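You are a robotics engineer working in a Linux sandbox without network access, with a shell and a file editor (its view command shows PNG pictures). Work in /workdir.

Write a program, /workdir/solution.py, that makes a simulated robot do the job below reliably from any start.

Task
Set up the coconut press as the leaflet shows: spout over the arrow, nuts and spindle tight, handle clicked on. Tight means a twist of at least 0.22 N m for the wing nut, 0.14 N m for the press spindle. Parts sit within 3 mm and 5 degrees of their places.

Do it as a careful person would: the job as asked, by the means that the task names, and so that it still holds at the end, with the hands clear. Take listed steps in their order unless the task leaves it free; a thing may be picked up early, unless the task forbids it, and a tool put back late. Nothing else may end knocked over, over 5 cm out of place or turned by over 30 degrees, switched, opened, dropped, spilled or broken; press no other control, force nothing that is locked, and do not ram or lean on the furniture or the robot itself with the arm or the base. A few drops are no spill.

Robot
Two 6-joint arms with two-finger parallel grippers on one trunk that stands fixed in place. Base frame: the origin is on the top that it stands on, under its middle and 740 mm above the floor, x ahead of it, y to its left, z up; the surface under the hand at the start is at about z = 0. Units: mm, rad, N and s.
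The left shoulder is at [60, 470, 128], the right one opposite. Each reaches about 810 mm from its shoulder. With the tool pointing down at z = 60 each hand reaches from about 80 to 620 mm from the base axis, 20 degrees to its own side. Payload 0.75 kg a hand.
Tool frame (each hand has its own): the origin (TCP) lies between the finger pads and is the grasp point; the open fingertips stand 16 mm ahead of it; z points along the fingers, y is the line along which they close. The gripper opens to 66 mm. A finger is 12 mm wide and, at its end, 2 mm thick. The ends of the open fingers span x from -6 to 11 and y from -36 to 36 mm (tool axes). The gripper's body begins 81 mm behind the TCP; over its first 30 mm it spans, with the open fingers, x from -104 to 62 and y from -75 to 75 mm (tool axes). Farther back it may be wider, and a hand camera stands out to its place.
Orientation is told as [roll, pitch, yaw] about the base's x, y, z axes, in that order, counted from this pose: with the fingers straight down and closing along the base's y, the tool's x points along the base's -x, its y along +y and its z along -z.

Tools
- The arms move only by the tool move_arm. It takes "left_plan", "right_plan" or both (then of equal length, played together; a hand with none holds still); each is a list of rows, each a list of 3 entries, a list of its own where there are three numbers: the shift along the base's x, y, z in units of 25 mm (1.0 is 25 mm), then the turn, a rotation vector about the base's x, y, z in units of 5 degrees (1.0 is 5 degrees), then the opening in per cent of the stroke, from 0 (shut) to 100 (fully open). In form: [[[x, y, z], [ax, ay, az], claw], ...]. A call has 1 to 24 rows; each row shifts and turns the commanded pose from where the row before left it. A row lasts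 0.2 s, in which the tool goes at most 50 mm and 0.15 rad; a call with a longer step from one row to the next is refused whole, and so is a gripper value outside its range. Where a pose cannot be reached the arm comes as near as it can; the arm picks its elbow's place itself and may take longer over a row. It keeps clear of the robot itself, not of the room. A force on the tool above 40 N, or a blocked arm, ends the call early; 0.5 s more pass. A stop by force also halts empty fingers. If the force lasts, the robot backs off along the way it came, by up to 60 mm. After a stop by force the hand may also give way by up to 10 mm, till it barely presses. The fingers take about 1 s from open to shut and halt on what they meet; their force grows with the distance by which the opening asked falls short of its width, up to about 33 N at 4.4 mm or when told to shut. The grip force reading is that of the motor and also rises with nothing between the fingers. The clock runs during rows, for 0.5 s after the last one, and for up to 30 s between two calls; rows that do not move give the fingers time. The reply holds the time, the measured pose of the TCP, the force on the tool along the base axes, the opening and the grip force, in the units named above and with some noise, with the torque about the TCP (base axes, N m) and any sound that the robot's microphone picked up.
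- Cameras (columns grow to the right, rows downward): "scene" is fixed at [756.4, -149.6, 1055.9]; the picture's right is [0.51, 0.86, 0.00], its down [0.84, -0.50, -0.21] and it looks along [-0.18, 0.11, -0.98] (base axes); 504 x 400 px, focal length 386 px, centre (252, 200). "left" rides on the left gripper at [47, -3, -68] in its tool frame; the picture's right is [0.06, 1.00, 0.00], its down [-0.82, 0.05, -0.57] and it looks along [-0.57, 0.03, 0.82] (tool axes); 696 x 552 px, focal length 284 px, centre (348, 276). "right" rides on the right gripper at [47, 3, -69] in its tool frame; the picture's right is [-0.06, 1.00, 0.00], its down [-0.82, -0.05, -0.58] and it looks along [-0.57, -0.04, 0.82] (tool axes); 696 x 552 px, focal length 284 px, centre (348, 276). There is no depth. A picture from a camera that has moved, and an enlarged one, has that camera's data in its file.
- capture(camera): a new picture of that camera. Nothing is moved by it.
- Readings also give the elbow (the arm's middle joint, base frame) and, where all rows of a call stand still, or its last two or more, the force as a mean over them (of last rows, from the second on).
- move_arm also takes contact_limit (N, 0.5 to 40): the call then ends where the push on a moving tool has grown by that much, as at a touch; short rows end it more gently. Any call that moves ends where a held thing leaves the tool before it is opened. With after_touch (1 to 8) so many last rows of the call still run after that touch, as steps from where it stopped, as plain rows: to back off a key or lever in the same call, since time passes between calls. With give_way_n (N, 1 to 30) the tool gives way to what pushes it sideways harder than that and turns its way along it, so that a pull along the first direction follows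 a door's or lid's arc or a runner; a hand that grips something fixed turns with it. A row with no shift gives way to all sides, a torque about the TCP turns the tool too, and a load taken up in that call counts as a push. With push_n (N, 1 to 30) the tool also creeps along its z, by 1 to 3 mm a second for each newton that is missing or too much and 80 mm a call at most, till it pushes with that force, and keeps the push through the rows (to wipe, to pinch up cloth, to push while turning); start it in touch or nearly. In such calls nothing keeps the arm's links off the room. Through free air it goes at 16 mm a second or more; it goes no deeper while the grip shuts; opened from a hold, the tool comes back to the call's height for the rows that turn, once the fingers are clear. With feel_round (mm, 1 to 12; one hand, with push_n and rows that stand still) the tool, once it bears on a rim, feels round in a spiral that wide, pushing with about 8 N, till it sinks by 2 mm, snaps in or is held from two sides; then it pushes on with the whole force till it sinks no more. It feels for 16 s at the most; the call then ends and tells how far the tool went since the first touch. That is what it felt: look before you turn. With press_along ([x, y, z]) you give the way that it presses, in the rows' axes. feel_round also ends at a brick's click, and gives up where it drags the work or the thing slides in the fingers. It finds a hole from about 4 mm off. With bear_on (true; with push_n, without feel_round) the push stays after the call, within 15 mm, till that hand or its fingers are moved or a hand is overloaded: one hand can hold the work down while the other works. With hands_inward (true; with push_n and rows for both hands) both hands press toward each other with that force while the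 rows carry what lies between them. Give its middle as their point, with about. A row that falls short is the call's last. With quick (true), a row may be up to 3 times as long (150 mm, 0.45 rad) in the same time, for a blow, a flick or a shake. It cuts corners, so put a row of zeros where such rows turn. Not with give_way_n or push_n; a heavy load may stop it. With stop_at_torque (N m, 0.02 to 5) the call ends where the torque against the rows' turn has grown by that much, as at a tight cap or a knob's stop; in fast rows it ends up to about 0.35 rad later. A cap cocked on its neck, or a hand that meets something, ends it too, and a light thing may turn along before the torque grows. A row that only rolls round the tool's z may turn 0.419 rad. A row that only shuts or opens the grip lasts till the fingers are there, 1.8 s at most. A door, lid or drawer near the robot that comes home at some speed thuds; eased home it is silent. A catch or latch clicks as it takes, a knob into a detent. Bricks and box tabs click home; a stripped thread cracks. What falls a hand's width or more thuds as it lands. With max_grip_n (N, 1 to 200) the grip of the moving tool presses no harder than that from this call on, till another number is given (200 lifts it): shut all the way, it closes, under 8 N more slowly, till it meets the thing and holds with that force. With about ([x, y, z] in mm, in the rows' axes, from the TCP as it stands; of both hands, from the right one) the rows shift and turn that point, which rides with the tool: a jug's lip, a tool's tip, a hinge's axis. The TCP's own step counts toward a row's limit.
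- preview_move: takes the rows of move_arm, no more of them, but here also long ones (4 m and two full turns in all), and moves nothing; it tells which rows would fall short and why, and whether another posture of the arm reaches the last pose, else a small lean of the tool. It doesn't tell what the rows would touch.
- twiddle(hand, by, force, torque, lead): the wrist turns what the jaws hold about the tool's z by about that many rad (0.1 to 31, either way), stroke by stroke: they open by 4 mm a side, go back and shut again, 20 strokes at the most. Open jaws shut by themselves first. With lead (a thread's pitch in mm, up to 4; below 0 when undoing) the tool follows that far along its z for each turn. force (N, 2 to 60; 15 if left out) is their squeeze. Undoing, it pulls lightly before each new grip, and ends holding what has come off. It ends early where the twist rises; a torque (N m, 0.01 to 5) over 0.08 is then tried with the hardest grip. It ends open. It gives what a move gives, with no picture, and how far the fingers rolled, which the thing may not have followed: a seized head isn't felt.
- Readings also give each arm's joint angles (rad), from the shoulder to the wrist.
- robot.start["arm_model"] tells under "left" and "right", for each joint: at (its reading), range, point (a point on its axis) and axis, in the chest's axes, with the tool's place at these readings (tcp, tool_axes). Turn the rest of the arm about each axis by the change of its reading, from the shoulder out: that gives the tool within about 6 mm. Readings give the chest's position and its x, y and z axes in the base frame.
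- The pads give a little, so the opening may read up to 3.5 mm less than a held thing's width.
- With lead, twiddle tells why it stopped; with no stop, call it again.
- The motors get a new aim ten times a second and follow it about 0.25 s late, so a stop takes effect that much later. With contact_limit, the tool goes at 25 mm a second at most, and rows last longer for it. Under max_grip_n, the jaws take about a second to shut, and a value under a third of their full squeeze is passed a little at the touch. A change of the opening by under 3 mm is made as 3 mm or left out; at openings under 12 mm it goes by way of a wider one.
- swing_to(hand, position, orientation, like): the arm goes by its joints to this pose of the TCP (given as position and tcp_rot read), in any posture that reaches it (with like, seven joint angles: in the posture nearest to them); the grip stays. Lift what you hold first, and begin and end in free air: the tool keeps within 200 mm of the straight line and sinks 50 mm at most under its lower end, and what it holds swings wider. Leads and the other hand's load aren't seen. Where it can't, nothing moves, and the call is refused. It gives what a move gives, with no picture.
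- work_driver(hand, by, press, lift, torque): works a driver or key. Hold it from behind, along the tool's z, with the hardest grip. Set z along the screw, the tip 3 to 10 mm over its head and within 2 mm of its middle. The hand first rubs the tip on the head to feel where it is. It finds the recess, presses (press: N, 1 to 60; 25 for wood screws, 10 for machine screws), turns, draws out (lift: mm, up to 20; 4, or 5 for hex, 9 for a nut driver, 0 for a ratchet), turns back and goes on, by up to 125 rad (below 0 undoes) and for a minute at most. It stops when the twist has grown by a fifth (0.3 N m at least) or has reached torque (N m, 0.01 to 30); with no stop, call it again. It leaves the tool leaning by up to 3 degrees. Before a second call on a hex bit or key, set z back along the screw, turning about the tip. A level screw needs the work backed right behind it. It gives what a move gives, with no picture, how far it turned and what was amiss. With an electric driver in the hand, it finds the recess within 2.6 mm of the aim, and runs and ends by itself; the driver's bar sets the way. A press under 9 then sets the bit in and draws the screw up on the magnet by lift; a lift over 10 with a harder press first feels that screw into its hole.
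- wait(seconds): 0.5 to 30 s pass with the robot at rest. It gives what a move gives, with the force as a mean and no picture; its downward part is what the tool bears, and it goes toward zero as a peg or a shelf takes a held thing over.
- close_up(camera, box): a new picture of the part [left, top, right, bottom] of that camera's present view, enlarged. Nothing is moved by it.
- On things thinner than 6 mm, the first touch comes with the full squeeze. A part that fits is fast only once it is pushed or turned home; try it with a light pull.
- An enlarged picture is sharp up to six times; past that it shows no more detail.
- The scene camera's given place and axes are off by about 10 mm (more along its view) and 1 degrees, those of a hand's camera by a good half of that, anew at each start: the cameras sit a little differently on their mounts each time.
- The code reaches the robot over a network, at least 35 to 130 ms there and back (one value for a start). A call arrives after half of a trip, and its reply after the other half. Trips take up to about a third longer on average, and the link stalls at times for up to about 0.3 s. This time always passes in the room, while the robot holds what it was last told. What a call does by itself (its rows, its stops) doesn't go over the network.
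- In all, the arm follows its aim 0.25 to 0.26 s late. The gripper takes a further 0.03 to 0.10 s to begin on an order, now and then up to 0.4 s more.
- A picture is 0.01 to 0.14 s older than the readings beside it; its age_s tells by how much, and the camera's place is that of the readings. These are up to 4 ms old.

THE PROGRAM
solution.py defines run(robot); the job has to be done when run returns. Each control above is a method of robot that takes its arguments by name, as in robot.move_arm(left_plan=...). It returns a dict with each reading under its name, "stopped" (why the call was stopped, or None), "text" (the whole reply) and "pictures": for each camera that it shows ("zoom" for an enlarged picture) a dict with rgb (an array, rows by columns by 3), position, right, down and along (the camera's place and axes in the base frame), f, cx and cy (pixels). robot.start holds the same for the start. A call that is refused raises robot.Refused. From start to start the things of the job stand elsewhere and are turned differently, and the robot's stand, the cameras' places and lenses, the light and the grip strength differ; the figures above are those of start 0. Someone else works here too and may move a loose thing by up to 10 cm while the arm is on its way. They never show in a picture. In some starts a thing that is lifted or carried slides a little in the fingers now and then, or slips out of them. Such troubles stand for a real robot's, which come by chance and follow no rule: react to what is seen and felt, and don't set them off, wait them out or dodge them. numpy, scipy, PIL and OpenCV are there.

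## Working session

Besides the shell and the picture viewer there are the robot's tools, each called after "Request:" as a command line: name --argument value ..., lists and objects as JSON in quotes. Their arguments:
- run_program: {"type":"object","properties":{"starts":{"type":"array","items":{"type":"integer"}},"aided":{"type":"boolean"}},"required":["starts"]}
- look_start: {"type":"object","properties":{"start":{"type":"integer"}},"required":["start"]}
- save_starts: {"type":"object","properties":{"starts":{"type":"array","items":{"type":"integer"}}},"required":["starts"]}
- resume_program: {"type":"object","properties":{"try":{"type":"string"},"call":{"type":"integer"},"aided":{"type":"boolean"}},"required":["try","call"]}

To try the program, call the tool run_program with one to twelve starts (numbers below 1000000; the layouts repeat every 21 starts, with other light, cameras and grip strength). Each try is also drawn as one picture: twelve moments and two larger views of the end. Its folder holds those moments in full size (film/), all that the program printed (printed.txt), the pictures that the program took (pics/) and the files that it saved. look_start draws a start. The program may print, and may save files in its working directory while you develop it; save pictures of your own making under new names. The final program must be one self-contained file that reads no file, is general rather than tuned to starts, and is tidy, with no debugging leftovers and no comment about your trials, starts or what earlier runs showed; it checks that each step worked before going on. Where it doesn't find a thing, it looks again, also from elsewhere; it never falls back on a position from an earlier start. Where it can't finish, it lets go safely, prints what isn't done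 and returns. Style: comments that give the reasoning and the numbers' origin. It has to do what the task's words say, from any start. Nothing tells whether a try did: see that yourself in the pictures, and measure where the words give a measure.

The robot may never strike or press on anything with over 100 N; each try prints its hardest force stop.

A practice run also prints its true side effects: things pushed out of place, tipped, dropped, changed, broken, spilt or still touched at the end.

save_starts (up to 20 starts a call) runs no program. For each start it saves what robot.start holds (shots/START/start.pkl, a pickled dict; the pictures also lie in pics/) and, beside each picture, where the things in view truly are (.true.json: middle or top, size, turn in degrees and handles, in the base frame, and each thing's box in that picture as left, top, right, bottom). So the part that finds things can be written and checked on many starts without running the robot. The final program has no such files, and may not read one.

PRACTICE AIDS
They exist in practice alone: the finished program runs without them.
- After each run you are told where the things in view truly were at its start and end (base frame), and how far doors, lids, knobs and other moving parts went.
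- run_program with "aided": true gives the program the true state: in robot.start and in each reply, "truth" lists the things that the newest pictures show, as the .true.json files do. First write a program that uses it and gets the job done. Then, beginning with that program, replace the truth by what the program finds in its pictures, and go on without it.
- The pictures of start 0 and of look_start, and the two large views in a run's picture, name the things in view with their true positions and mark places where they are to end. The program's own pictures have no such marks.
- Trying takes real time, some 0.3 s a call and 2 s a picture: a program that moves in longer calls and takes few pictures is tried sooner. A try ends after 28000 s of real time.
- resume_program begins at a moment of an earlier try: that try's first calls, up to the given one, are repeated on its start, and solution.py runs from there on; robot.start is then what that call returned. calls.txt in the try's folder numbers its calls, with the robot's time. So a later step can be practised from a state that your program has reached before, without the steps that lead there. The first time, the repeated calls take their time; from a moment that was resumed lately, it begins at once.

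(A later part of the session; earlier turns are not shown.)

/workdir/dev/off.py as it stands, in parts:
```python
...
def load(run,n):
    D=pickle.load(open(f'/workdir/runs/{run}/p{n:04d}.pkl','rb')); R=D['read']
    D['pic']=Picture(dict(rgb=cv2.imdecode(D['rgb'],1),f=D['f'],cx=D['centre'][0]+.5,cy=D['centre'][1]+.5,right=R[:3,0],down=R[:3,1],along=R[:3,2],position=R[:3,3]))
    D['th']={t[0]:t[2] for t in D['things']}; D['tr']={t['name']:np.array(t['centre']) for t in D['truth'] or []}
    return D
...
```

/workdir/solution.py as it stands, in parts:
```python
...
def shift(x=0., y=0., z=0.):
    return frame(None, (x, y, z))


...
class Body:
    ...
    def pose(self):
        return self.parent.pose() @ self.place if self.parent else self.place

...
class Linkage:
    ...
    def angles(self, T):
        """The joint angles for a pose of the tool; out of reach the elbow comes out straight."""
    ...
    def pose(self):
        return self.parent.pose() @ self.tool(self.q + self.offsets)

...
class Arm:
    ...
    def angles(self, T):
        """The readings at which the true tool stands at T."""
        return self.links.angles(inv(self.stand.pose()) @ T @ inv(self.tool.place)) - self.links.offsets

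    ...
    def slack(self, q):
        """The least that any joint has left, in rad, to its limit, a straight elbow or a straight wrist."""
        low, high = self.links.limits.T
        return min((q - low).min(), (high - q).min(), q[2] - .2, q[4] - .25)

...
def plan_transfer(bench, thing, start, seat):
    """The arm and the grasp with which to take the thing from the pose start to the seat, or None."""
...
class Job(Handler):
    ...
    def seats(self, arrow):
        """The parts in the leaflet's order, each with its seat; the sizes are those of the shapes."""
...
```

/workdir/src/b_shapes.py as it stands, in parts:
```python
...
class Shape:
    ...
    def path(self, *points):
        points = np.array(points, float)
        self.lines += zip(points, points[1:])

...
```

```bash
cd /workdir && grep -n "" runs/034_start6/printed.txt | cut -c1-200 | sed -n 1,260p
```

```text
1:   [11] left sees base 0.74 n304 moved [3.  2.7 2.3] [ 5.1 25.3 -0.4] err [10.  -4.7 -0. ] yaw -1.8 tilt 0.0/0
2:   [14] left sees base 0.72 n274 moved [-0.7 -0.2  0.8] [ 2.7 -2.3  1. ] err [ 8.2 -5.7 -0. ] yaw -1.4 tilt 0.0/0
3:   [19] left sees base 0.74 n307 moved [0.7 0.  0.2] [ 0.4  1.5 -1.2] err [ 8.  -6.2 -0. ] yaw -1.2 tilt 0.0/0
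4:   [27] right sees base 0.75 n293 moved [ 2.2 -0.3 -0.8] [ 7.6 12.   2.2] err [ 7.6 -5.5 -0. ] yaw -1.3 tilt 0.0/0
5:   [31] right sees base 0.78 n281 moved [-0.5 -0.4 -0.2] [ 0.5 -2.7  2.2] err [ 7.9 -5.3 -0. ] yaw -1.2 tilt 0.0/0
6:[38] fetch_base
7:   [69] left sees base 0.67 n397 moved [-0.   0.2  0.1] [ 1.8 -0.7  1. ] err [ 6.3 -5.1  0. ] yaw -0.9 tilt 0.0/0
8:   base at [368.6  26.9   0. ]  err [ 6.6 -5.1  0. ] yaw -0.8 tilt 0.0/0
9:arrow 0.0
10:== 0prep done at call 77, sim 174s real 199s
11:[77] take pan right lean 10/0 at [ 611.8 -202.9   10. ]
12:   [81] right sees pan 0.04 n326 NO moved [-0.5  0.2 -2. ] [-0.1  0.8  0.9] err [50.5 33.1  0. ] yaw 0.1 tilt 0.0/0
13:Mishap: the pan is not where it was.
14:[81] recover
15:[87] find pan
16:   found [ 563.9 -242.8   10. ]  err [-11.2  -3.2   0. ] yaw -59.2 tilt 0.0/0
17:[88] take pan right lean 10/0 at [ 563.9 -242.8   10. ]
18:   gap 2.1 32.9
19:   [104] r tilt 0.5 yaw 0.6 off 1.0 h 150.1 xy [ 0.4 -1. ] f [ 0.7  0.9 -0.1]
20:   [107] r tilt 0.2 yaw 0.2 off 1.4 h 12.2 xy [1.4 0.1] f [ 1.5  2.2 -1.6]
21:   [111] r tilt 1.2 yaw -0.4 off 1.6 h 1.1 xy [ 1.1 -1.6] f [ 0.3 -0.1  7.7]
22:   [114] r tilt 0.6 yaw 0.1 off 0.9 h 11.2 xy [-0.  1.] f [-3.2 -3.1 -1.3]
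23:   [121] pressed 4 {'feel_round': 3}
24:   [122] r tilt 0.2 yaw -1.0 off 1.3 h 0.1 xy [-1.3  0.1] f [-2.5 -1.2 -2.5]
25:   [124] r tilt 0.2 yaw 0.1 off 0.8 h 1.8 xy [-0.4  0.7] f [-2.3 -3.9 -2. ]
26:   [127] right sees pan 0.80 n268 moved [-0.  -0.2 -0.1] [ 0.3  0.6 -1.8] err [ 13.2 -17.7   0.1] yaw -60.7 tilt 0.1/0
27:   [127] SEATED pan tilt 0.1 yaw 0.1 off 0.6 h -0.6 xy [-0.4  0.3] TRUE rel [ 7. 12. 31.] yaw 60.0 tilt 0
28:== 1pan done at call 127, sim 264s real 322s
29:[127] take basket right lean 20/0 at [ 397.6 -365.8    6.8]
30:   [132] right sees basket 0.77 n224 moved [ 7.2 -6.2  0. ] [7.6 7.4 0.6] err [ 1.  -5.8  0.1] yaw 0.0 tilt 13.6/14
31:   [138] right sees basket 0.76 n170 moved [ 0.3  0.5 -0.3] [-1.7  0.4 -0.3] err [ 1.4 -6.2 -0.4] yaw 0.0 tilt 13.4/13
32:   gap 2.9 33.0
33:   [142] r tilt 0.2 yaw 0.0 off 1.6 h 146.4 xy [ 0.4 -1.7] f [ 2.2  3.4 -0.6]
34:   [145] r tilt 0.4 yaw 0.0 off 0.4 h 11.7 xy [-0.3 -0.4] f [-1.3 -2.3 -1.1]
35:   [152] r tilt 1.0 yaw 0.0 off 0.3 h 10.3 xy [ 0.7 -0.7] f [ 0.   1.7 -2. ]
36:   [161] pressed 4 {'feel_round': 3}
37:   [162] right sees basket 0.85 n163 moved [-1.1  0.4 -0.1] [-0.6 -1.4  0.3] err [ 5.6 -5.  -0.9] yaw 0.0 tilt 1.6/2
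38:   [162] r tilt 1.5 yaw 0.0 off 3.5 h 0.8 xy [-0.8  2.5] f [-0.1  1.7 -1.3]
39:   [165] r tilt 1.7 yaw 0.0 off 1.3 h 1.6 xy [0.6 0.2] f [ 1.5  2.1 -1.9]
40:   [168] r tilt 1.5 yaw 0.0 off 0.6 h 2.1 xy [-0.1 -0.5] f [ 0.9  1.8 -2.1]
41:   [171] right sees basket 0.79 n220 moved [-0.4  1.4  0. ] [-0.4 -0.1 -2.5] err [ 5.7 -4.9 -0.6] yaw 0.0 tilt 0.1/0
42:   [171] SEATED basket tilt 0.1 yaw 0.0 off 0.4 h -0.6 xy [0.1 0.4] TRUE rel [ 0.  0. 57.] yaw -145.0 tilt 0
43:== 2basket done at call 171, sim 336s real 427s
44:[171] take bundle right lean 20/0 at [ 447.1 -182.1   10. ]
45:   [176] right sees bundle 0.71 n170 moved [-0.2 -0.7 -0. ] [ 1.5 -0.   0.8] err [ 3.2 -7.2 -0.2] yaw 0.0 tilt 0.1/0
46:   gap 54.4 6.7
47:   [187] r tilt 0.7 yaw 0.0 off 4.8 h 149.6 xy [-0.3 -5.1] f [4.2 8.  1.7]
48:   [190] r tilt 0.3 yaw 0.0 off 1.2 h 75.9 xy [-0.2 -1.2] f [ 0.2  1.4 -1.2]
49:   [193] r tilt 0.4 yaw 0.0 off 0.7 h 39.2 xy [-0.5  0.8] f [0.4 0.3 0.8]
50:   [197] r tilt 0.5 yaw 0.0 off 0.4 h 33.3 xy [-0.2 -0.2] f [1.8 2.6 0. ]
51:   [200] right sees bundle 0.56 n83 moved [ 1.2 -0.5  0. ] [ 1.2  1.7 -3.5] err [ 7.  -5.6 -1. ] yaw 0.0 tilt 0.1/0
52:   [200] SEATED bundle tilt 0.2 yaw 0.0 off 2.5 h -0.1 xy [-0.7  2.4] TRUE rel [-3.  0. 50.] yaw 13.0 tilt 0
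53:== 3bundle done at call 200, sim 373s real 479s
54:[200] take plate right lean 30/0 at [ 613.1 -360.8   10. ]
55:   [205] right sees plate 0.79 n222 moved [ 0.3 -0.3  0. ] [ 1.   0.9 -1.4] err [ 2.  -8.1 -0.6] yaw 0.0 tilt 0.2/0
56:   gap 20.8 33.2
57:   [216] right sees pan 0.51 n6 moved [-0. -0. -0.] [ 0.1 -0.   0.1] err [ 12.9 -17.8  -0.7] yaw -59.9 tilt 0.1/0
58:   [216] r tilt 0.1 yaw 0.0 off 2.8 h 94.4 xy [-0.2 -2.9] f [3.3 8.  1. ]
59:   [219] r tilt 0.3 yaw 0.0 off 0.3 h 19.2 xy [ 0.2 -0.2] f [2.4 4.  0.9]
60:   [222] r tilt 0.6 yaw 0.0 off 0.6 h 0.6 xy [-0.1  0.5] f [-0.7  0.7  0.6]
61:   [226] right sees plate 0.77 n140 moved [ 0.6 -0.3 -0. ] [ 1.1  1.  -1.3] err [ 6.6 -5.5 -1.3] yaw 0.0 tilt 0.8/0
62:   [226] SEATED plate tilt 0.7 yaw 0.0 off 0.5 h -0.9 xy [-0.4  0.2] TRUE rel [-1.  0. 95.] yaw 25.0 tilt 0
63:== 4plate done at call 226, sim 411s real 528s
64:[226] take beam left lean 20/8 at [667.3 311.1  29. ]
65:   [233] left sees beam 0.91 n268 moved [0.1 0.2 0. ] [-0.4  0.1 -1.7] err [ 8.3 -8.3 -0.6] yaw -0.2 tilt 0.1/0
66:   [241] left sees beam 0.62 n210 moved [-6.5  0.7 -0.8] [-0.5 -1.4  2.1] err [ 8.3 -8.7 -0.7] yaw -0.9 tilt 4.9/6
67:   gap 29.7 33.1
68:   [245] l tilt 0.7 yaw -0.5 off 1.3 h 43.2 xy [-0.5  1. ] f [ 4.9 -5.3 -1.7]
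69:   [250] l tilt 0.2 yaw -0.2 off 0.8 h 32.1 xy [0.7 0. ] f [ 2.1 -1.8 -2.3]
70:   [251] r tilt 0.5 yaw -0.2 off 0.9 h 31.5 xy [0.9 0.1] f [ 2.1 -1.8 -2.3]
71:   [260] STOPPED stopped in row 6 (left hand): it sank and bears again, or is held from two sides; the commanded pose is now the measured one
72:   [261] pressed 6 {'feel_round': 3}
73:   [262] l tilt 0.6 yaw 0.1 off 0.3 h 0.1 xy [ 0.2 -0.3] f [ 0.9 -0.4 -3. ]
74:   [263] r tilt 1.0 yaw -0.0 off 0.3 h 0.2 xy [ 0.2 -0.4] f [ 0.9 -0.4 -3. ]
75:   [266] SEATED beam tilt 0.2 yaw 0.1 off 0.7 h -0.2 xy [-0.2 -0.7] TRUE rel [  1.   0. 145.] yaw 0.0 tilt 0
76:== 5beam done at call 266, sim 469s real 610s
77:[266] take wing nut left lean 20/0 at [587.4 321.5  29. ]
78:   gap 36.8 33.2
79:   [284] left sees base 0.51 n13 moved [-0. -0.  0.] [ 0.3 -0.5  0. ] err [ 6.2 -5.1 -0. ] yaw -0.8 tilt 0.0/0
80:   [284] l tilt 0.3 yaw 0.0 off 5.2 h 23.6 xy [ 2.9 -4.3] f [-3.2  4.9 -2.1]
81:   [288] left sees base 0.00 n7 NO moved [0. 0. 0.] [0. 0. 0.] err [ 6.2 -5.1 -0. ] yaw -0.8 tilt 0.0/0
82:   [288] l tilt 0.0 yaw 0.0 off 0.2 h 16.8 xy [-0.1 -0.1] f [ 1.9 -2.2  2.3]
83:   [290] STOPPED stopped in row 6 (left hand): it sank and bears again, or is held from two sides; the commanded pose is now the measured one
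84:   [291] pressed 4 {'feel_round': 3}
85:   [292] left sees base 0.00 n0 NO moved [0. 0. 0.] [0. 0. 0.] err [ 6.2 -5.1  0. ] yaw -0.8 tilt 0.0/0
86:   [292] l tilt 0.7 yaw 0.0 off 0.2 h 7.7 xy [-0.3 -0.1] f [ 1.2 -1.3  3.6]
87:   [295] left sees wing nut 0.85 n205 moved [-0.3 -0.2  0.5] [ 0.9 -1.3  0.2] err [ 5.1 -5.3 -0.2] yaw -1.0 tilt 0.8/0
88:   [295] left sees base 0.00 n5 NO moved [0. 0. 0.] [0. 0. 0.] err [ 6.2 -5.1  0. ] yaw -0.8 tilt 0.0/0
89:   [295] SEATED wing nut tilt 0.8 yaw 0.0 off 0.2 h 7.7 xy [-0.3 -0.1] TRUE rel [  0. -72. 170.] yaw -59.0 tilt 0
90:   [302] SEATED wing nut tilt 0.3 yaw 0.0 off 0.3 h 7.5 xy [-0.2 -0.1] TRUE rel [  0. -72. 170.] yaw -59.0 tilt 0
91:   [308] stroke False q5 1.56 lean 1 drag 0.06 gap 36.8 f [2.9 6.3 7.5]
92:   [310] SEATED wing nut tilt 0.3 yaw 0.0 off 0.2 h 6.8 xy [-0.2 -0. ] TRUE rel [  0. -72. 169.] yaw -212.0 tilt 0
93:   [315] stroke False q5 1.56 lean 0 drag 0.08 gap 36.8 f [-3.8 -3.7 -4.7]
94:   [318] stroke False q5 1.56 lean 1 drag 0.09 gap 36.8 f [2.5 3.1 0.2]
95:   [322] stroke False q5 1.56 lean 1 drag 0.10 gap 36.8 f [-3.9 -3.7 -3.6]
96:   [324] SEATED wing nut tilt 0.4 yaw 0.0 off 0.2 h 4.8 xy [-0.1  0. ] TRUE rel [  0. -72. 167.] yaw -32.0 tilt 0
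97:   [328] stroke False q5 1.56 lean 0 drag 0.04 gap 36.8 f [2.2 1.  0. ]
98:   [335] stroke False q5 1.56 lean 0 drag 0.09 gap 36.8 f [2.8 2.7 2. ]
99:   [340] stroke False q5 1.56 lean 1 drag 0.10 gap 36.8 f [-1.1 -0.1  0.8]
100:   [344] stroke False q5 1.56 lean 1 drag 0.10 gap 36.8 f [-2.5 -5.  -2.7]
101:   [346] SEATED wing nut tilt 0.4 yaw 0.0 off 0.2 h 2.4 xy [-0.1  0. ] TRUE rel [  0. -72. 165.] yaw -33.0 tilt 0
102:   [348] stroke False q5 1.56 lean 1 drag 0.08 gap 36.8 f [-0.4  0.4  1. ]
103:   [351] stroke False q5 1.56 lean 1 drag 0.06 gap 36.8 f [-4.  -5.4 -5.1]
104:   [357] stroke False q5 1.56 lean 1 drag 0.07 gap 36.8 f [-2.2 -3.6 -1.5]
105:   [361] stroke False q5 1.56 lean 1 drag 0.08 gap 36.9 f [0.5 0.3 0.5]
106:   [363] SEATED wing nut tilt 0.6 yaw 0.0 off 0.1 h -0.2 xy [-0.1  0.1] TRUE rel [  0. -72. 162.] yaw -32.0 tilt 0
107:   [370] STOPPED stopped in row 4 (right hand): the torque grew by the amount asked; the commanded pose is now the measured one
108:      creep -0.742 twist 0.33 gap 36.8
109:      creep -0.691 twist 0.37 gap 36.8
110:   [374] stroke True q5 -0.69 lean 0 drag 0.08 gap 36.8 f [-1.4 -1.8 -6.2]
111:   [376] SEATED wing nut tilt 0.7 yaw 0.0 off 0.1 h -0.3 xy [0.1 0.1] TRUE rel [  0. -72. 162.] yaw -83.0 tilt 0
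112:== 6nut done at call 378, sim 662s real 901s
113:[378] take wing nut left lean 10/0 at [587.  246.4  29. ]
114:   gap 36.8 33.0
115:   [395] l tilt 0.2 yaw 0.0 off 0.9 h 24.4 xy [-0.2 -0.8] f [-0.9  0.   1. ]
116:   [398] l tilt 0.3 yaw 0.0 off 0.6 h 14.2 xy [ 0.3 -0.6] f [ 2.3 -2.3  0.6]
117:   [404] pressed 4 {'feel_round': 3}
118:   [405] l tilt 0.4 yaw 0.0 off 0.0 h 7.6 xy [-0.1  0. ] f [-0.8  1.9 -2.9]
119:   [408] SEATED wing nut tilt 0.2 yaw 0.0 off 0.1 h 7.6 xy [0.  0.1] TRUE rel [  1.  72. 170.] yaw -43.0 tilt 0
120:   [412] SEATED wing nut tilt 0.2 yaw 0.0 off 0.1 h 7.3 xy [-0.   0.1] TRUE rel [  1.  72. 170.] yaw -43.0 tilt 0
121:   [417] stroke False q5 1.56 lean 1 drag 0.09 gap 36.8 f [ 0.2 -0.3 -0.3]
122:   [419] SEATED wing nut tilt 0.2 yaw 0.0 off 0.1 h 6.8 xy [0.1 0. ] TRUE rel [  1.  72. 169.] yaw -140.0 tilt 0
123:   [423] stroke False q5 1.56 lean 0 drag 0.11 gap 36.8 f [ 0.2 -0.3 -0.3]
124:   [426] stroke False q5 1.56 lean 1 drag 0.14 gap 36.8 f [-1.7  1.3  0.6]
125:   [429] stroke False q5 1.56 lean 0 drag 0.11 gap 36.8 f [-1.6  0.5 -0.2]
126:   [431] SEATED wing nut tilt 0.2 yaw 0.0 off 0.1 h 5.1 xy [0.1 0.1] TRUE rel [  1.  72. 167.] yaw 42.0 tilt 0
127:   [433] stroke False q5 1.56 lean 0 drag 0.10 gap 36.8 f [-1.3  0.7  0. ]
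128:   [437] stroke False q5 1.56 lean 0 drag 0.09 gap 36.8 f [-2.3  1.6 -0.1]
129:   [442] stroke False q5 1.56 lean 0 drag 0.09 gap 36.8 f [-2.   1.2 -0.5]
130:   [445] stroke False q5 1.56 lean 0 drag 0.10 gap 36.8 f [-1.4  0.2 -0.4]
131:   [447] SEATED wing nut tilt 0.3 yaw 0.0 off 0.1 h 2.6 xy [0.  0.1] TRUE rel [  1.  72. 165.] yaw 40.0 tilt 0
132:   [451] stroke False q5 1.55 lean 1 drag 0.10 gap 36.8 f [ 0.2 -0.1  0. ]
133:   [455] stroke False q5 1.56 lean 1 drag 0.06 gap 36.8 f [-1.4  1.6 -0.9]
134:   [459] stroke False q5 1.56 lean 1 drag 0.06 gap 36.8 f [ 1.4 -2.3 -0.5]
135:   [463] stroke False q5 1.55 lean 1 drag 0.09 gap 36.8 f [-1.4 -0.7  0. ]
136:   [465] SEATED wing nut tilt 0.5 yaw 0.0 off 0.1 h 0.2 xy [ 0.1 -0. ] TRUE rel [  1.  72. 162.] yaw 40.0 tilt 0
137:   [467] STOPPED stopped in row 9 (left hand): the torque grew by the amount asked; the commanded pose is now the measured one
138:      creep 0.066 twist 0.29 gap 36.6
139:      creep 0.113 twist 0.30 gap 36.6
140:      creep 0.159 twist 0.30 gap 36.4
141:      creep 0.215 twist 0.13 gap 36.0
142:      creep 0.272 twist 0.18 gap 35.7
143:      creep 0.315 twist -0.11 gap 35.2
144:      creep 0.375 twist -0.00 gap 34.4
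145:   [476] STOPPED stopped in row 1 (left hand): the held thing left the tool; the commanded pose is now the measured one
146:      creep 0.426 twist -0.01 gap 29.2
147:   [478] stroke False q5 1.56 lean 1 drag 0.08 gap 28.9 f [-1.   0.9 -0.6]
148:Mishap: the fingers missed the wing nut.
149:[481] recover
150:   [494] left sees wing nut 0.45 n210 moved [ 0.1  0.3 18.4] [0.6 0.4 1.3] err [ 5.7 -4.8  0. ] yaw 84.7 tilt 0.5/0
151:   [494] SEATED wing nut tilt 0.5 yaw 0.0 off 0.1 h -0.2 xy [0.1 0. ] TRUE rel [  1.  72. 162.] yaw -45.0 tilt 0
152:Mishap: the fingers missed the wing nut.
153:[499] recover
154:   [511] left sees wing nut 0.42 n214 moved [-0.2  0.2  1.8] [ 0.4 -0.1  0.8] err [ 5.6 -4.8  0.2] yaw 85.9 tilt 0.6/0
155:   [511] SEATED wing nut tilt 0.7 yaw 0.0 off 0.2 h 0.3 xy [0. 0.] TRUE rel [  1.  72. 162.] yaw -45.0 tilt 0
156:Mishap: the fingers missed the wing nut.
157:[514] recover
158:   [527] left sees wing nut 0.44 n210 moved [ 0.   0.  16.9] [0.4 0.4 0.4] err [ 5.5 -5.   0.4] yaw 85.1 tilt 0.7/0
159:   [527] SEATED wing nut tilt 0.7 yaw 0.0 off 0.3 h 0.4 xy [-0.1  0.1] TRUE rel [  1.  72. 162.] yaw -45.0 tilt 0
160:Mishap: the fingers missed the wing nut.
161:[533] recover
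162:   [546] left sees wing nut 0.44 n210 moved [ 0.   0.1 18. ] [ 0.3 -0.1  0.4] err [ 5.6 -5.   0.5] yaw 86.3 tilt 0.6/0
163:   [546] SEATED wing nut tilt 0.6 yaw 0.0 off 0.2 h 0.2 xy [-0.1  0.1] TRUE rel [  1.  72. 162.] yaw -45.0 tilt 0
164:Mishap: the fingers missed the wing nut.
165:Traceback (most recent call last):
166:  File "solution.py", line 2000, in run
167:    try: script(job)
168:         ~~~~~~^^^^^
169:  File "solution.py", line 1991, in standard
170:    job.persist(job.mount,thing,seat); job.done=k+1; dump(job,f"{k+1}{thing.name.split()[-1]}")
171:    ~~~~~~~~~~~^^^^^^^^^^^^^^^^^^^^^^
172:  File "solution.py", line 1860, in persist
173:    raise last
174:  File "solution.py", line 1856, in persist
175:    return step(*arguments)
176:  File "solution.py", line 1828, in mount
177:    self.screw(thing, seat)
178:    ~~~~~~~~~~^^^^^^^^^^^^^
179:  File "solution.py", line 1772, in screw
180:    raise Trouble(f'the fingers missed the {thing.name}')
181:<run_path>.Trouble: the fingers missed the wing nut
182:== fail done at call 548, sim 956s real 1320s
```

```bash
cd /workdir && for r in 033_start3 034_start4 034_start7 034_start8 034_start9 034_start11 034_start13; do echo == $r; grep -E -A1 "creep|stroke True" runs/$r/printed.txt | grep -vE "^--" | cut -c1-150; done; grep -n -E "^46[0-9] |^47[0-9] " runs/034_start6/trace.txt
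```

```text
== 033_start3
      creep -1.033 twist 0.32 gap 36.9
      creep -0.991 twist 0.42 gap 36.9
   [400] stroke True q5 -0.99 lean 1 drag 0.06 gap 36.9 f [-2.4 -0.8 -4.2]
   [402] SEATED wing nut tilt 0.4 yaw 0.0 off 0.2 h 0.2 xy [-0.   0.2] TRUE rel [ -5. -71. 162.] yaw -70.0 tilt 0
      creep 0.164 twist 0.44 gap 36.9
   [513] stroke True q5 0.17 lean 1 drag 0.09 gap 36.9 f [-1.6  1.9  0. ]
   [515] SEATED wing nut tilt 0.4 yaw 0.0 off 0.0 h -0.0 xy [0.1 0.1] TRUE rel [  5.  72. 162.] yaw -56.0 tilt 0
      creep 0.795 twist 0.15 gap 31.1
      creep 0.845 twist 0.13 gap 31.1
      creep 0.897 twist 0.11 gap 31.2
      creep 0.948 twist 0.11 gap 31.2
      creep 0.997 twist 0.11 gap 31.2
      creep 1.045 twist 0.10 gap 31.2
      creep 1.099 twist 0.11 gap 31.2
      creep 1.150 twist 0.15 gap 31.2
   [605] stroke False q5 1.15 lean 4 drag 0.05 gap 31.2 f [-0.1 -1.  -0.5]
      creep 0.345 twist 0.17 gap 31.0
      creep 0.394 twist 0.22 gap 31.0
      creep 0.443 twist 0.25 gap 31.1
      creep 0.495 twist 0.29 gap 31.1
      creep 0.543 twist 0.32 gap 31.1
      creep 0.597 twist 0.27 gap 31.1
      creep 0.640 twist 0.34 gap 31.1
   [704] stroke True q5 0.64 lean 3 drag 0.11 gap 31.1 f [4.1 6.  5.3]
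   [706] right sees base 0.46 n85 NO moved [ 0.1 -0.   0. ] [ 0.1  0.2 -0.1] err [-2.9  0.  -0. ] yaw -0.3 tilt 0.0/0
== 034_start4
      creep -0.825 twist 0.40 gap 36.9
   [350] stroke True q5 -0.82 lean 1 drag 0.04 gap 36.9 f [1.  0.6 0. ]
   [352] SEATED wing nut tilt 0.8 yaw 0.0 off 0.2 h 0.0 xy [ 0.2 -0.1] TRUE rel [ -6. -72. 162.] yaw -71.0 tilt 0
      creep 0.420 twist 0.45 gap 36.9
   [448] stroke True q5 0.42 lean 0 drag 0.07 gap 36.9 f [-0.3 -1.8  0.1]
   [450] SEATED wing nut tilt 0.2 yaw 0.0 off 0.1 h 0.1 xy [-0.  -0.2] TRUE rel [  7.  72. 162.] yaw -67.0 tilt 0
      creep -0.278 twist 0.29 gap 31.0
   [588] stroke True q5 -0.27 lean 1 drag 0.09 gap 31.0 f [ 3.7 -4.4  6.4]
   [590] SEATED spindle tilt 0.6 yaw 0.0 off 0.5 h -0.7 xy [-0.1 -0.9] TRUE rel [  0.   0. 158.] yaw -34.0 tilt 0
== 034_start7
      creep -0.811 twist 0.32 gap 36.8
      creep -0.761 twist 0.41 gap 36.8
   [365] stroke True q5 -0.76 lean 0 drag 0.06 gap 36.8 f [2.  2.6 1.6]
   [367] SEATED wing nut tilt 0.4 yaw 0.0 off 0.2 h -0.1 xy [-0.   0.2] TRUE rel [  8. -72. 162.] yaw -85.0 tilt 0
      creep 0.210 twist 0.43 gap 36.8
   [465] stroke True q5 0.21 lean 1 drag 0.04 gap 36.8 f [ 0.6 -1.1  2.1]
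   [467] SEATED wing nut tilt 0.6 yaw 0.0 off 0.2 h -0.1 xy [-0.3 -0.2] TRUE rel [ -8.  71. 162.] yaw -71.0 tilt 0
      creep -0.276 twist 0.24 gap 30.9
      creep -0.229 twist 0.23 gap 30.9
      creep -0.182 twist 0.29 gap 30.9
      creep -0.131 twist 0.31 gap 30.9
   [613] stroke True q5 -0.13 lean 1 drag 0.11 gap 30.9 f [ 2.9 -5.2  5.7]
   [615] SEATED spindle tilt 0.6 yaw 0.0 off 0.5 h -0.5 xy [-0.5 -0.8] TRUE rel [  1.   0. 158.] yaw -147.0 tilt 0
== 034_start8
      creep -0.855 twist 0.30 gap 36.9
      creep -0.805 twist 0.38 gap 36.9
      creep -0.757 twist 0.48 gap 36.9
   [389] stroke True q5 -0.76 lean 1 drag 0.11 gap 36.9 f [1.7 2.5 2.1]
   [391] SEATED wing nut tilt 0.9 yaw 0.0 off 0.0 h 0.0 xy [0.2 0. ] TRUE rel [ -3. -72. 162.] yaw -71.0 tilt 0
      creep 0.171 twist 0.39 gap 36.9
   [487] stroke True q5 0.17 lean 0 drag 0.11 gap 36.9 f [-0.2  0.   0.6]
   [489] SEATED wing nut tilt 0.4 yaw 0.0 off 0.2 h 0.0 xy [0.  0.1] TRUE rel [  4.  72. 162.] yaw -59.0 tilt 0
      creep -0.337 twist 0.24 gap 31.2
      creep -0.292 twist 0.29 gap 31.2
      creep -0.242 twist 0.34 gap 31.2
   [617] stroke True q5 -0.24 lean 0 drag 0.10 gap 31.2 f [ 3.  -5.5  2.8]
   [619] SEATED spindle tilt 0.9 yaw 0.0 off 0.4 h -1.0 xy [ 0.4 -0.9] TRUE rel [  0.   0. 158.] yaw 51.0 tilt 0
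== 034_start9
      creep -0.988 twist 0.34 gap 36.7
      creep -0.937 twist 0.39 gap 36.7
   [379] stroke True q5 -0.93 lean 1 drag 0.08 gap 36.7 f [3.5 4.5 6.5]
   [381] SEATED wing nut tilt 0.6 yaw 0.0 off 0.0 h 0.1 xy [0.1 0. ] TRUE rel [  3. -72. 162.] yaw -70.0 tilt 0
      creep 0.331 twist 0.38 gap 36.7
   [474] stroke True q5 0.33 lean 0 drag 0.09 gap 36.7 f [0.5 1.2 0. ]
   [476] SEATED wing nut tilt 0.5 yaw 0.0 off 0.1 h 0.3 xy [-0. -0.] TRUE rel [ -3.  72. 162.] yaw -72.0 tilt 0
      creep -0.279 twist 0.22 gap 31.0
      creep -0.227 twist 0.25 gap 31.0
      creep -0.174 twist 0.28 gap 31.0
      creep -0.131 twist 0.29 gap 31.0
   [626] stroke True q5 -0.13 lean 1 drag 0.06 gap 31.0 f [-2.6  3.3  0.2]
   [628] SEATED spindle tilt 0.5 yaw 0.0 off 0.6 h -0.5 xy [-0.5 -0.8] TRUE rel [  0.   1. 158.] yaw -52.0 tilt 0
== 034_start11
      creep -0.848 twist 0.40 gap 36.9
   [504] stroke True q5 -0.85 lean 0 drag 0.07 gap 36.9 f [3.9 4.9 6.4]
   [506] SEATED wing nut tilt 0.2 yaw 0.0 off 0.8 h 0.8 xy [ 0.8 -0.1] TRUE rel [ -1. -72. 162.] yaw -78.0 tilt 0
      creep 0.082 twist 0.39 gap 36.9
   [615] stroke True q5 0.09 lean 1 drag 0.06 gap 36.9 f [-0.1 -0.7 -0.4]
   [617] left sees base 0.54 n234 moved [ 0.  -0.1 -0. ] [ 0.9  0.3 -0.7] err [ 5.6 -0.4 -0. ] yaw 0.1 tilt 0.0/0
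      creep -0.444 twist 0.20 gap 30.9
      creep -0.401 twist 0.26 gap 30.9
      creep -0.348 twist 0.29 gap 30.9
      creep -0.301 twist 0.27 gap 30.9
      creep -0.249 twist 0.29 gap 30.9
      creep -0.200 twist 0.29 gap 30.9
      creep -0.157 twist 0.38 gap 30.9
   [782] stroke True q5 -0.16 lean 0 drag 0.08 gap 30.9 f [  2.8  -2.9 -10.2]
   [784] SEATED spindle tilt 0.6 yaw 0.0 off 0.4 h -0.5 xy [-0.4  0.7] TRUE rel [  0.  -1. 158.] yaw -45.0 tilt 0
== 034_start13
      creep -1.424 twist 0.35 gap 36.8
      creep -1.379 twist 0.39 gap 36.8
   [400] stroke True q5 -1.37 lean 1 drag 0.18 gap 36.8 f [-2.3 -5.2 -1.5]
   [402] SEATED wing nut tilt 0.5 yaw 0.0 off 0.2 h 0.5 xy [ 0.2 -0.1] TRUE rel [  2. -72. 162.] yaw -224.0 tilt 0
      creep 0.303 twist 0.44 gap 36.8
   [500] stroke True q5 0.31 lean 0 drag 0.08 gap 36.8 f [ 1.2 -1.1 -1.5]
   [502] SEATED wing nut tilt 0.4 yaw 0.0 off 0.3 h 0.0 xy [0.2 0.1] TRUE rel [ -2.  72. 162.] yaw -73.0 tilt 0
      creep -0.272 twist 0.17 gap 31.0
      creep -0.226 twist 0.23 gap 31.0
      creep -0.174 twist 0.26 gap 31.0
      creep -0.128 twist 0.30 gap 31.0
   [651] stroke True q5 -0.12 lean 0 drag 0.07 gap 31.0 f [0.  0.6 0.5]
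   [653] SEATED spindle tilt 0.3 yaw 0.0 off 0.2 h -1.2 xy [0.1 0.4] TRUE rel [ -1.   1. 158.] yaw -54.0 tilt 0
378:460 left rows 9 p [361.2 110.6 178.8] f [-1.9  3.  -1.1] tq [-0.09, -0.02, -0.07] gap 46.8 0.0
379:461 left rows 1 p [361.7 109.3 179.6] f [-1.5  2.7 -1.5] tq [0.0, 0.01, -0.08] gap 46.8 0.1
380:462 left rows 1 p [362.4 109.2 179.5] f [ 0.9 -1.   0.4] tq [0.06, 0.12, -0.05] gap 36.8 32.2
381:463 left rows 13 p [362.6 109.4 179.3] f [-1.4 -0.7  0. ] tq [-0.22, -0.19, 0.11] gap 36.8 32.7
382:464 left rows 9 p [362.6 109.3 179.2] f [-1.2  0.9 -0.9] tq [-0.02, -0.04, -0.07] gap 46.8 0.1
383:466 left rows 1 p [362.8 109.6 179.2] f [-1.1  0.8  0.9] tq [-0.06, 0.02, -0.03] gap 36.8 31.5
384:467 left rows 13 p [362.3 109.1 178.8] f [ 1.6 -0.3  5.3] tq [0.02, 0.18, -0.17] gap 36.6 31.6
385:469 left rows 1 p [362.3 109.1 178.8] f [-0.2 -0.3  0.1] tq [-0.13, 0.16, 0.29] gap 36.6 31.9
386:470 left rows 1 p [362.3 109.1 178.8] f [-0.9 -0.2  0.1] tq [-0.1, 0.02, 0.31] gap 36.6 31.1
387:471 left rows 1 p [362.3 109.1 178.8] f [ 1.6 -0.4 -0.2] tq [-0.09, 0.1, 0.3] gap 36.4 31.6
388:472 left rows 1 p [362.4 109.4 178.8] f [-0.2  0.4 -1.7] tq [-0.04, 0.02, 0.13] gap 36.0 29.4
389:473 left rows 1 p [362.8 108.8 178.8] f [ 1.9 -2.6  0.1] tq [0.09, -0.03, 0.18] gap 35.7 29.2
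390:474 left rows 1 p [362.7 109.  178.8] f [0.5 0.1 0.2] tq [-0.04, -0.06, -0.11] gap 35.2 26.8
391:475 left rows 1 p [362.9 109.3 178.5] f [ 1.4 -1.5  2. ] tq [0.12, -0.02, -0.01] gap 34.4 18.0
392:476 left rows 1 p [364.6 110.7 178.7] f [ 2.6 -0.6  1.5] tq [0.06, -0.01, -0.01] gap 29.5 1.3
393:478 left rows 5 p [364.9 110.9 178.8] f [-1.   0.9 -0.6] tq [0.01, -0.08, 0.08] gap 28.9 0.0
394:479 left rows 9 p [365.  110.6 179. ] f [ 0.9 -0.8  0.7] tq [0.05, 0.03, -0.05] gap 46.9 0.0
```

```bash
cd /workdir && ls runs/034_start6/pics | head -30; ls runs/034_start6/p0*.pkl | head -30; cat > tmp/a.py <<'E'
import sys; sys.path.insert(0,'/workdir/dev')
from off import *
D=load('034_start6',88)
print(D['tr']); print(D['cam'], D['pic'].f)
cv2.imwrite('/workdir/tmp/a.png',cv2.resize(D['pic'].rgb[:,:,::-1],None,fx=2,fy=2))
E
OMP_NUM_THREADS=1 python tmp/a.py
```

```text
000_left.json
000_left.png
000_right.json
000_right.png
000_scene.json
000_scene.png
006_zoom.json
006_zoom.png
007_zoom.json
007_zoom.png
008_zoom.json
008_zoom.png
013_left.json
013_left.png
017_left.json
017_left.png
024_left.json
024_left.png
035_right.json
035_right.png
041_right.json
041_right.png
047_right.json
047_right.png
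061_zoom.json
061_zoom.png
063_zoom.json
063_zoom.png
088_zoom.json
088_zoom.png
runs/034_start6/p0005.pkl
runs/034_start6/p0006.pkl
runs/034_start6/p0007.pkl
runs/034_start6/p0011.pkl
runs/034_start6/p0014.pkl
runs/034_start6/p0019.pkl
runs/034_start6/p0027.pkl
runs/034_start6/p0031.pkl
runs/034_start6/p0035.pkl
runs/034_start6/p0045.pkl
runs/034_start6/p0047.pkl
runs/034_start6/p0069.pkl
runs/034_start6/p0070.pkl
runs/034_start6/p0077.pkl
runs/034_start6/p0081.pkl
runs/034_start6/p0088.pkl
runs/034_start6/p0092.pkl
runs/034_start6/p0095.pkl
runs/034_start6/p0099.pkl
runs/034_start6/p0104.pkl
runs/034_start6/p0107.pkl
runs/034_start6/p0111.pkl
runs/034_start6/p0114.pkl
runs/034_start6/p0122.pkl
runs/034_start6/p0124.pkl
runs/034_start6/p0127.pkl
runs/034_start6/p0132.pkl
runs/034_start6/p0134.pkl
runs/034_start6/p0138.pkl
runs/034_start6/p0142.pkl
{'coconut press base': array([362.,  32.,  80.]), 'drip pan': array([ 565., -250.,   23.]), 'pierced basket': array([ 399., -360.,   42.]), 'grated coconut bundle': array([ 445., -175.,   38.]), 'pressing plate': array([ 612., -352.,   28.]), 'cross beam': array([659., 319.,  41.]), 'wing nut': array([579., 329.,  40.]), 'press spindle': array([498., 398.,  49.]), 'red press handle': array([479., 288.,  37.]), 'press parts rack': array([559., 339.,  15.]), 'press parts board': array([ 530., -235.,    5.])}
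scene 1413.0
```

View /workdir/tmp/a.png

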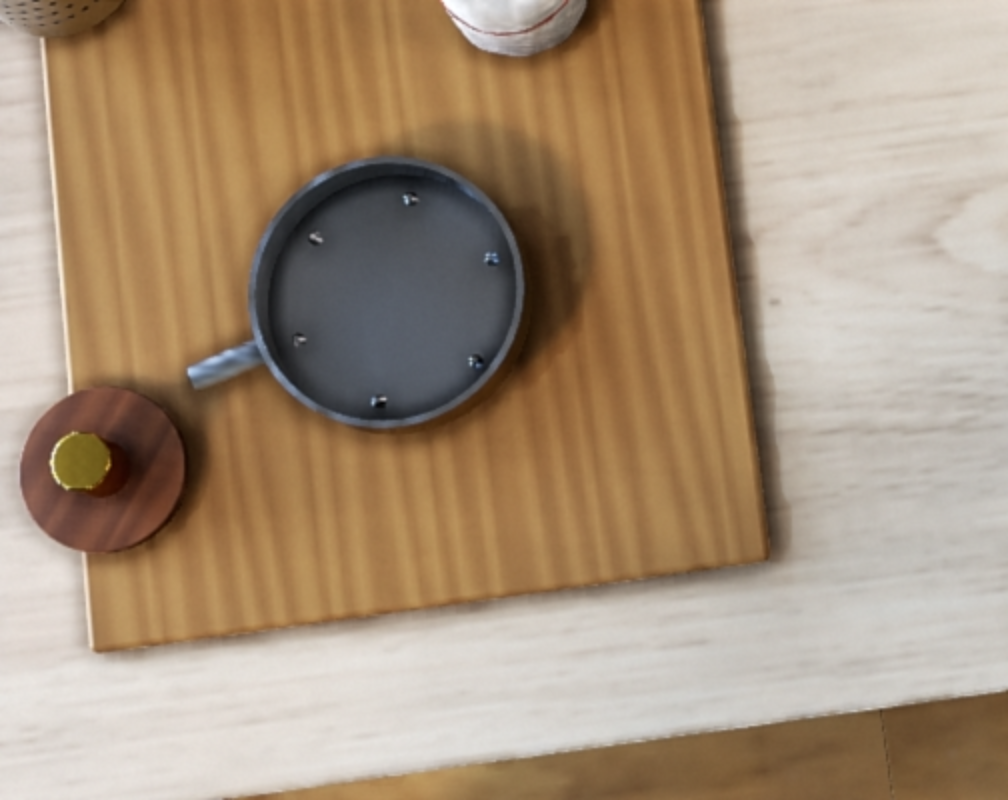

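```bash
cd /workdir && cat > dev/ck.py <<'E'
import sys,pickle; sys.path.insert(0,'/workdir')
import os; os.chdir('/workdir/tmp')
from solution import *
import solution
class Dummy:
    Refused=Exception
def job_at(path):
    D=pickle.load(open('/workdir/'+path,'rb')); d=Dummy(); d.start=D['start']; return solution.load(d,D)
E
cat > tmp/a.py <<'E'
import sys; sys.path.insert(0,'/workdir/dev')
from ck import *
j=job_at('runs/034_start10/ck_0prep.pkl')
thing,seat=j.seats(j.arrow)[0]
arm,G=plan_transfer(j,thing,thing.pose(),seat)
np.set_printoptions(precision=2)
for b in (0,-20,-40,-55): 
    T=thing.pose()@G@shift(z=b); print(b,T[:3,3],arm.angles(T),arm.slack(arm.angles(T)))
E
OMP_NUM_THREADS=1 python tmp/a.py
for r in 033_start0 033_start2 033_start3 033_start5 034_start4 034_start6 034_start7 034_start8 034_start9 034_start11 034_start13; do echo == $r; awk '/take bundle/{f=1} /3bundle done/{f=0} f' runs/$r/printed.txt | grep -E "take|gap|\] r tilt|\] l tilt|SEATED|Mishap" | tail -6 | cut -c1-150; done
```

```text
== 033_start0
   [258] SEATED bundle tilt 1.4 yaw 0.0 off 1.6 h -2.7 xy [-1.5  1.6] TRUE rel [-1. -1. 50.] yaw 93.0 tilt 0
Mishap: the bundle does not sit right.
Mishap: the bundle is out of reach.
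Mishap: the bundle is out of reach.
Mishap: the bundle is out of reach.
Mishap: the bundle is out of reach.
== 033_start2
   [220] SEATED bundle tilt 2.4 yaw 0.0 off 2.3 h -2.5 xy [-1.8  3. ] TRUE rel [-2. -1. 50.] yaw -231.0 tilt 0
Mishap: the bundle does not sit right.
Mishap: the bundle is out of reach.
Mishap: the bundle is out of reach.
Mishap: the bundle is out of reach.
Mishap: the bundle is out of reach.
== 033_start3
   [216] r tilt 0.7 yaw 0.0 off 3.1 h 146.1 xy [-0.7  2.9] f [3.5 6.4 1. ]
   [219] r tilt 0.2 yaw 0.0 off 0.6 h 77.5 xy [0.5 0.5] f [1.5 1.7 0.8]
   [222] r tilt 0.1 yaw 0.0 off 0.7 h 37.5 xy [ 0.7 -0.1] f [ 0.9 -0.6  0.5]
   [229] r tilt 0.4 yaw 0.0 off 1.5 h 34.6 xy [ 1.5 -0.3] f [0.7 1.5 0.2]
   [233] r tilt 0.2 yaw 0.0 off 0.5 h 34.5 xy [ 0.2 -0.5] f [ 1.6  1.8 -0.1]
   [236] SEATED bundle tilt 2.0 yaw 0.0 off 1.0 h -1.5 xy [-0.5 -0.5] TRUE rel [-2. -1. 50.] yaw 70.0 tilt 0
== 033_start5
   [223] SEATED bundle tilt 6.1 yaw 0.0 off 4.0 h -10.6 xy [4.8 3.1] TRUE rel [-1. -2. 50.] yaw 48.0 tilt 0
Mishap: the bundle does not sit right.
Mishap: the bundle is out of reach.
Mishap: the bundle is out of reach.
Mishap: the bundle is out of reach.
Mishap: the bundle is out of reach.
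== 034_start4
   gap 55.5 4.4
   [156] r tilt 0.5 yaw 0.0 off 0.8 h 151.0 xy [ 0.7 -0.5] f [-1.  -0.1 -2.7]
   [158] r tilt 0.4 yaw 0.0 off 1.6 h 74.5 xy [ 0.9 -1.5] f [ 1.8  2.1 -0.1]
   [162] r tilt 0.4 yaw 0.0 off 1.4 h 43.1 xy [0.7 1.4] f [ 0.2 -1.   0.5]
   [170] r tilt 0.6 yaw 0.0 off 0.1 h 35.7 xy [-0.4 -0.1] f [-1.4 -0.9 -1.5]
   [173] SEATED bundle tilt 0.1 yaw 0.0 off 2.3 h -0.2 xy [-0.5  2.2] TRUE rel [-3. -1. 50.] yaw 11.0 tilt 0
== 034_start6
   gap 54.4 6.7
   [187] r tilt 0.7 yaw 0.0 off 4.8 h 149.6 xy [-0.3 -5.1] f [4.2 8.  1.7]
   [190] r tilt 0.3 yaw 0.0 off 1.2 h 75.9 xy [-0.2 -1.2] f [ 0.2  1.4 -1.2]
   [193] r tilt 0.4 yaw 0.0 off 0.7 h 39.2 xy [-0.5  0.8] f [0.4 0.3 0.8]
   [197] r tilt 0.5 yaw 0.0 off 0.4 h 33.3 xy [-0.2 -0.2] f [1.8 2.6 0. ]
   [200] SEATED bundle tilt 0.2 yaw 0.0 off 2.5 h -0.1 xy [-0.7  2.4] TRUE rel [-3.  0. 50.] yaw 13.0 tilt 0
== 034_start7
   [167] r tilt 0.4 yaw 0.0 off 5.0 h 148.0 xy [-1.1 -4.8] f [3.7 7.5 2.2]
   [170] r tilt 0.3 yaw 0.0 off 0.5 h 77.5 xy [-0.1 -0.5] f [ 0.4 -0.5  0.4]
   [174] r tilt 0.5 yaw 0.0 off 0.6 h 39.8 xy [-0.1 -0.6] f [-0.4 -0.2  0.6]
   [183] r tilt 1.0 yaw 0.0 off 2.5 h 34.0 xy [ 2.2 -1.7] f [ 0.9  1.6 -1.6]
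   [187] r tilt 0.5 yaw 0.0 off 0.6 h 34.3 xy [ 0.5 -0.6] f [-1.3 -1.9 -0.5]
   [190] SEATED bundle tilt 0.1 yaw 0.0 off 2.6 h 0.1 xy [0.5 2.5] TRUE rel [-4.  0. 50.] yaw -2.0 tilt 0
== 034_start8
   gap 55.5 3.3
   [192] r tilt 0.2 yaw 0.0 off 1.1 h 146.7 xy [0.6 0.9] f [-0.1  0.4 -3.4]
   [195] r tilt 0.4 yaw 0.0 off 0.5 h 75.3 xy [ 0.6 -0.4] f [1.8 4.4 0.6]
   [201] r tilt 1.0 yaw 0.0 off 1.0 h 37.9 xy [ 1.1 -0.1] f [2.2 0.6 0.7]
   [207] r tilt 0.9 yaw 0.0 off 0.4 h 34.6 xy [-0.1 -0.7] f [-0.8 -2.4 -2.7]
   [210] SEATED bundle tilt 0.1 yaw 0.0 off 1.7 h -0.0 xy [-0.2  1.6] TRUE rel [-2. -1. 50.] yaw 80.0 tilt 0
== 034_start9
   [172] r tilt 0.4 yaw 0.0 off 1.5 h 75.8 xy [1.4 0.2] f [2.3 3.9 0.5]
   [175] r tilt 0.5 yaw 0.0 off 0.9 h 40.4 xy [ 0.4 -0.6] f [0.4 0.2 0.4]
   [184] r tilt 0.2 yaw 0.0 off 2.6 h 34.8 xy [ 2.  -1.6] f [ 1.5  0.7 -1.2]
   [187] r tilt 0.2 yaw 0.0 off 1.1 h 34.1 xy [ 0.4 -1.1] f [ 0.1  0.6 -1.8]
   [191] r tilt 1.1 yaw 0.0 off 1.0 h 33.8 xy [ 0.4 -1.4] f [ 0.6  0.8 -1.7]
   [196] SEATED bundle tilt 0.1 yaw 0.0 off 1.5 h 0.1 xy [-1.4  0.6] TRUE rel [-1. -2. 50.] yaw -21.0 tilt 0
== 034_start11
   gap 55.5 4.1
   [251] l tilt 0.7 yaw 0.0 off 3.6 h 146.3 xy [ 1.8 -3. ] f [-3.1  5.  -2.5]
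   [255] l tilt 0.3 yaw 0.0 off 0.9 h 76.7 xy [-0.7 -0.3] f [ 2.6 -2.2  0. ]
   [263] l tilt 0.9 yaw 0.0 off 2.1 h 35.0 xy [ 2.4 -0.6] f [ 0.  -1.8  1.1]
   [266] l tilt 0.4 yaw 0.0 off 0.3 h 34.9 xy [-0.1  0.1] f [ 1.3 -2.2 -0.5]
   [269] SEATED bundle tilt 0.1 yaw 0.0 off 1.8 h 0.1 xy [1.4 0.9] TRUE rel [-2.  2. 50.] yaw -121.0 tilt 0
== 034_start13
   gap 55.4 4.9
   [193] r tilt 0.6 yaw 0.0 off 4.7 h 144.6 xy [-2.2 -4.4] f [-4.1 -5.8 -2.7]
   [197] r tilt 0.2 yaw 0.0 off 0.4 h 74.5 xy [0.2 0.1] f [ 1.7  3.8 -0.3]
   [199] r tilt 0.1 yaw 0.0 off 3.0 h 38.8 xy [-2.7 -1.4] f [0.7 0.4 0.6]
   [201] r tilt 0.8 yaw 0.0 off 0.4 h 35.0 xy [ 0.3 -0.4] f [-1.1 -1.6 -0.7]
   [204] SEATED bundle tilt 0.1 yaw 0.0 off 2.3 h -0.0 xy [0.3 2.2] TRUE rel [-3.  1. 50.] yaw 29.0 tilt 0Traceback (most recent call last):
  File "/workdir/tmp/a.py", line 5, in <module>
    arm,G=plan_transfer(j,thing,thing.pose(),seat)
    ^^^^^
TypeError: cannot unpack non-iterable NoneType object
```

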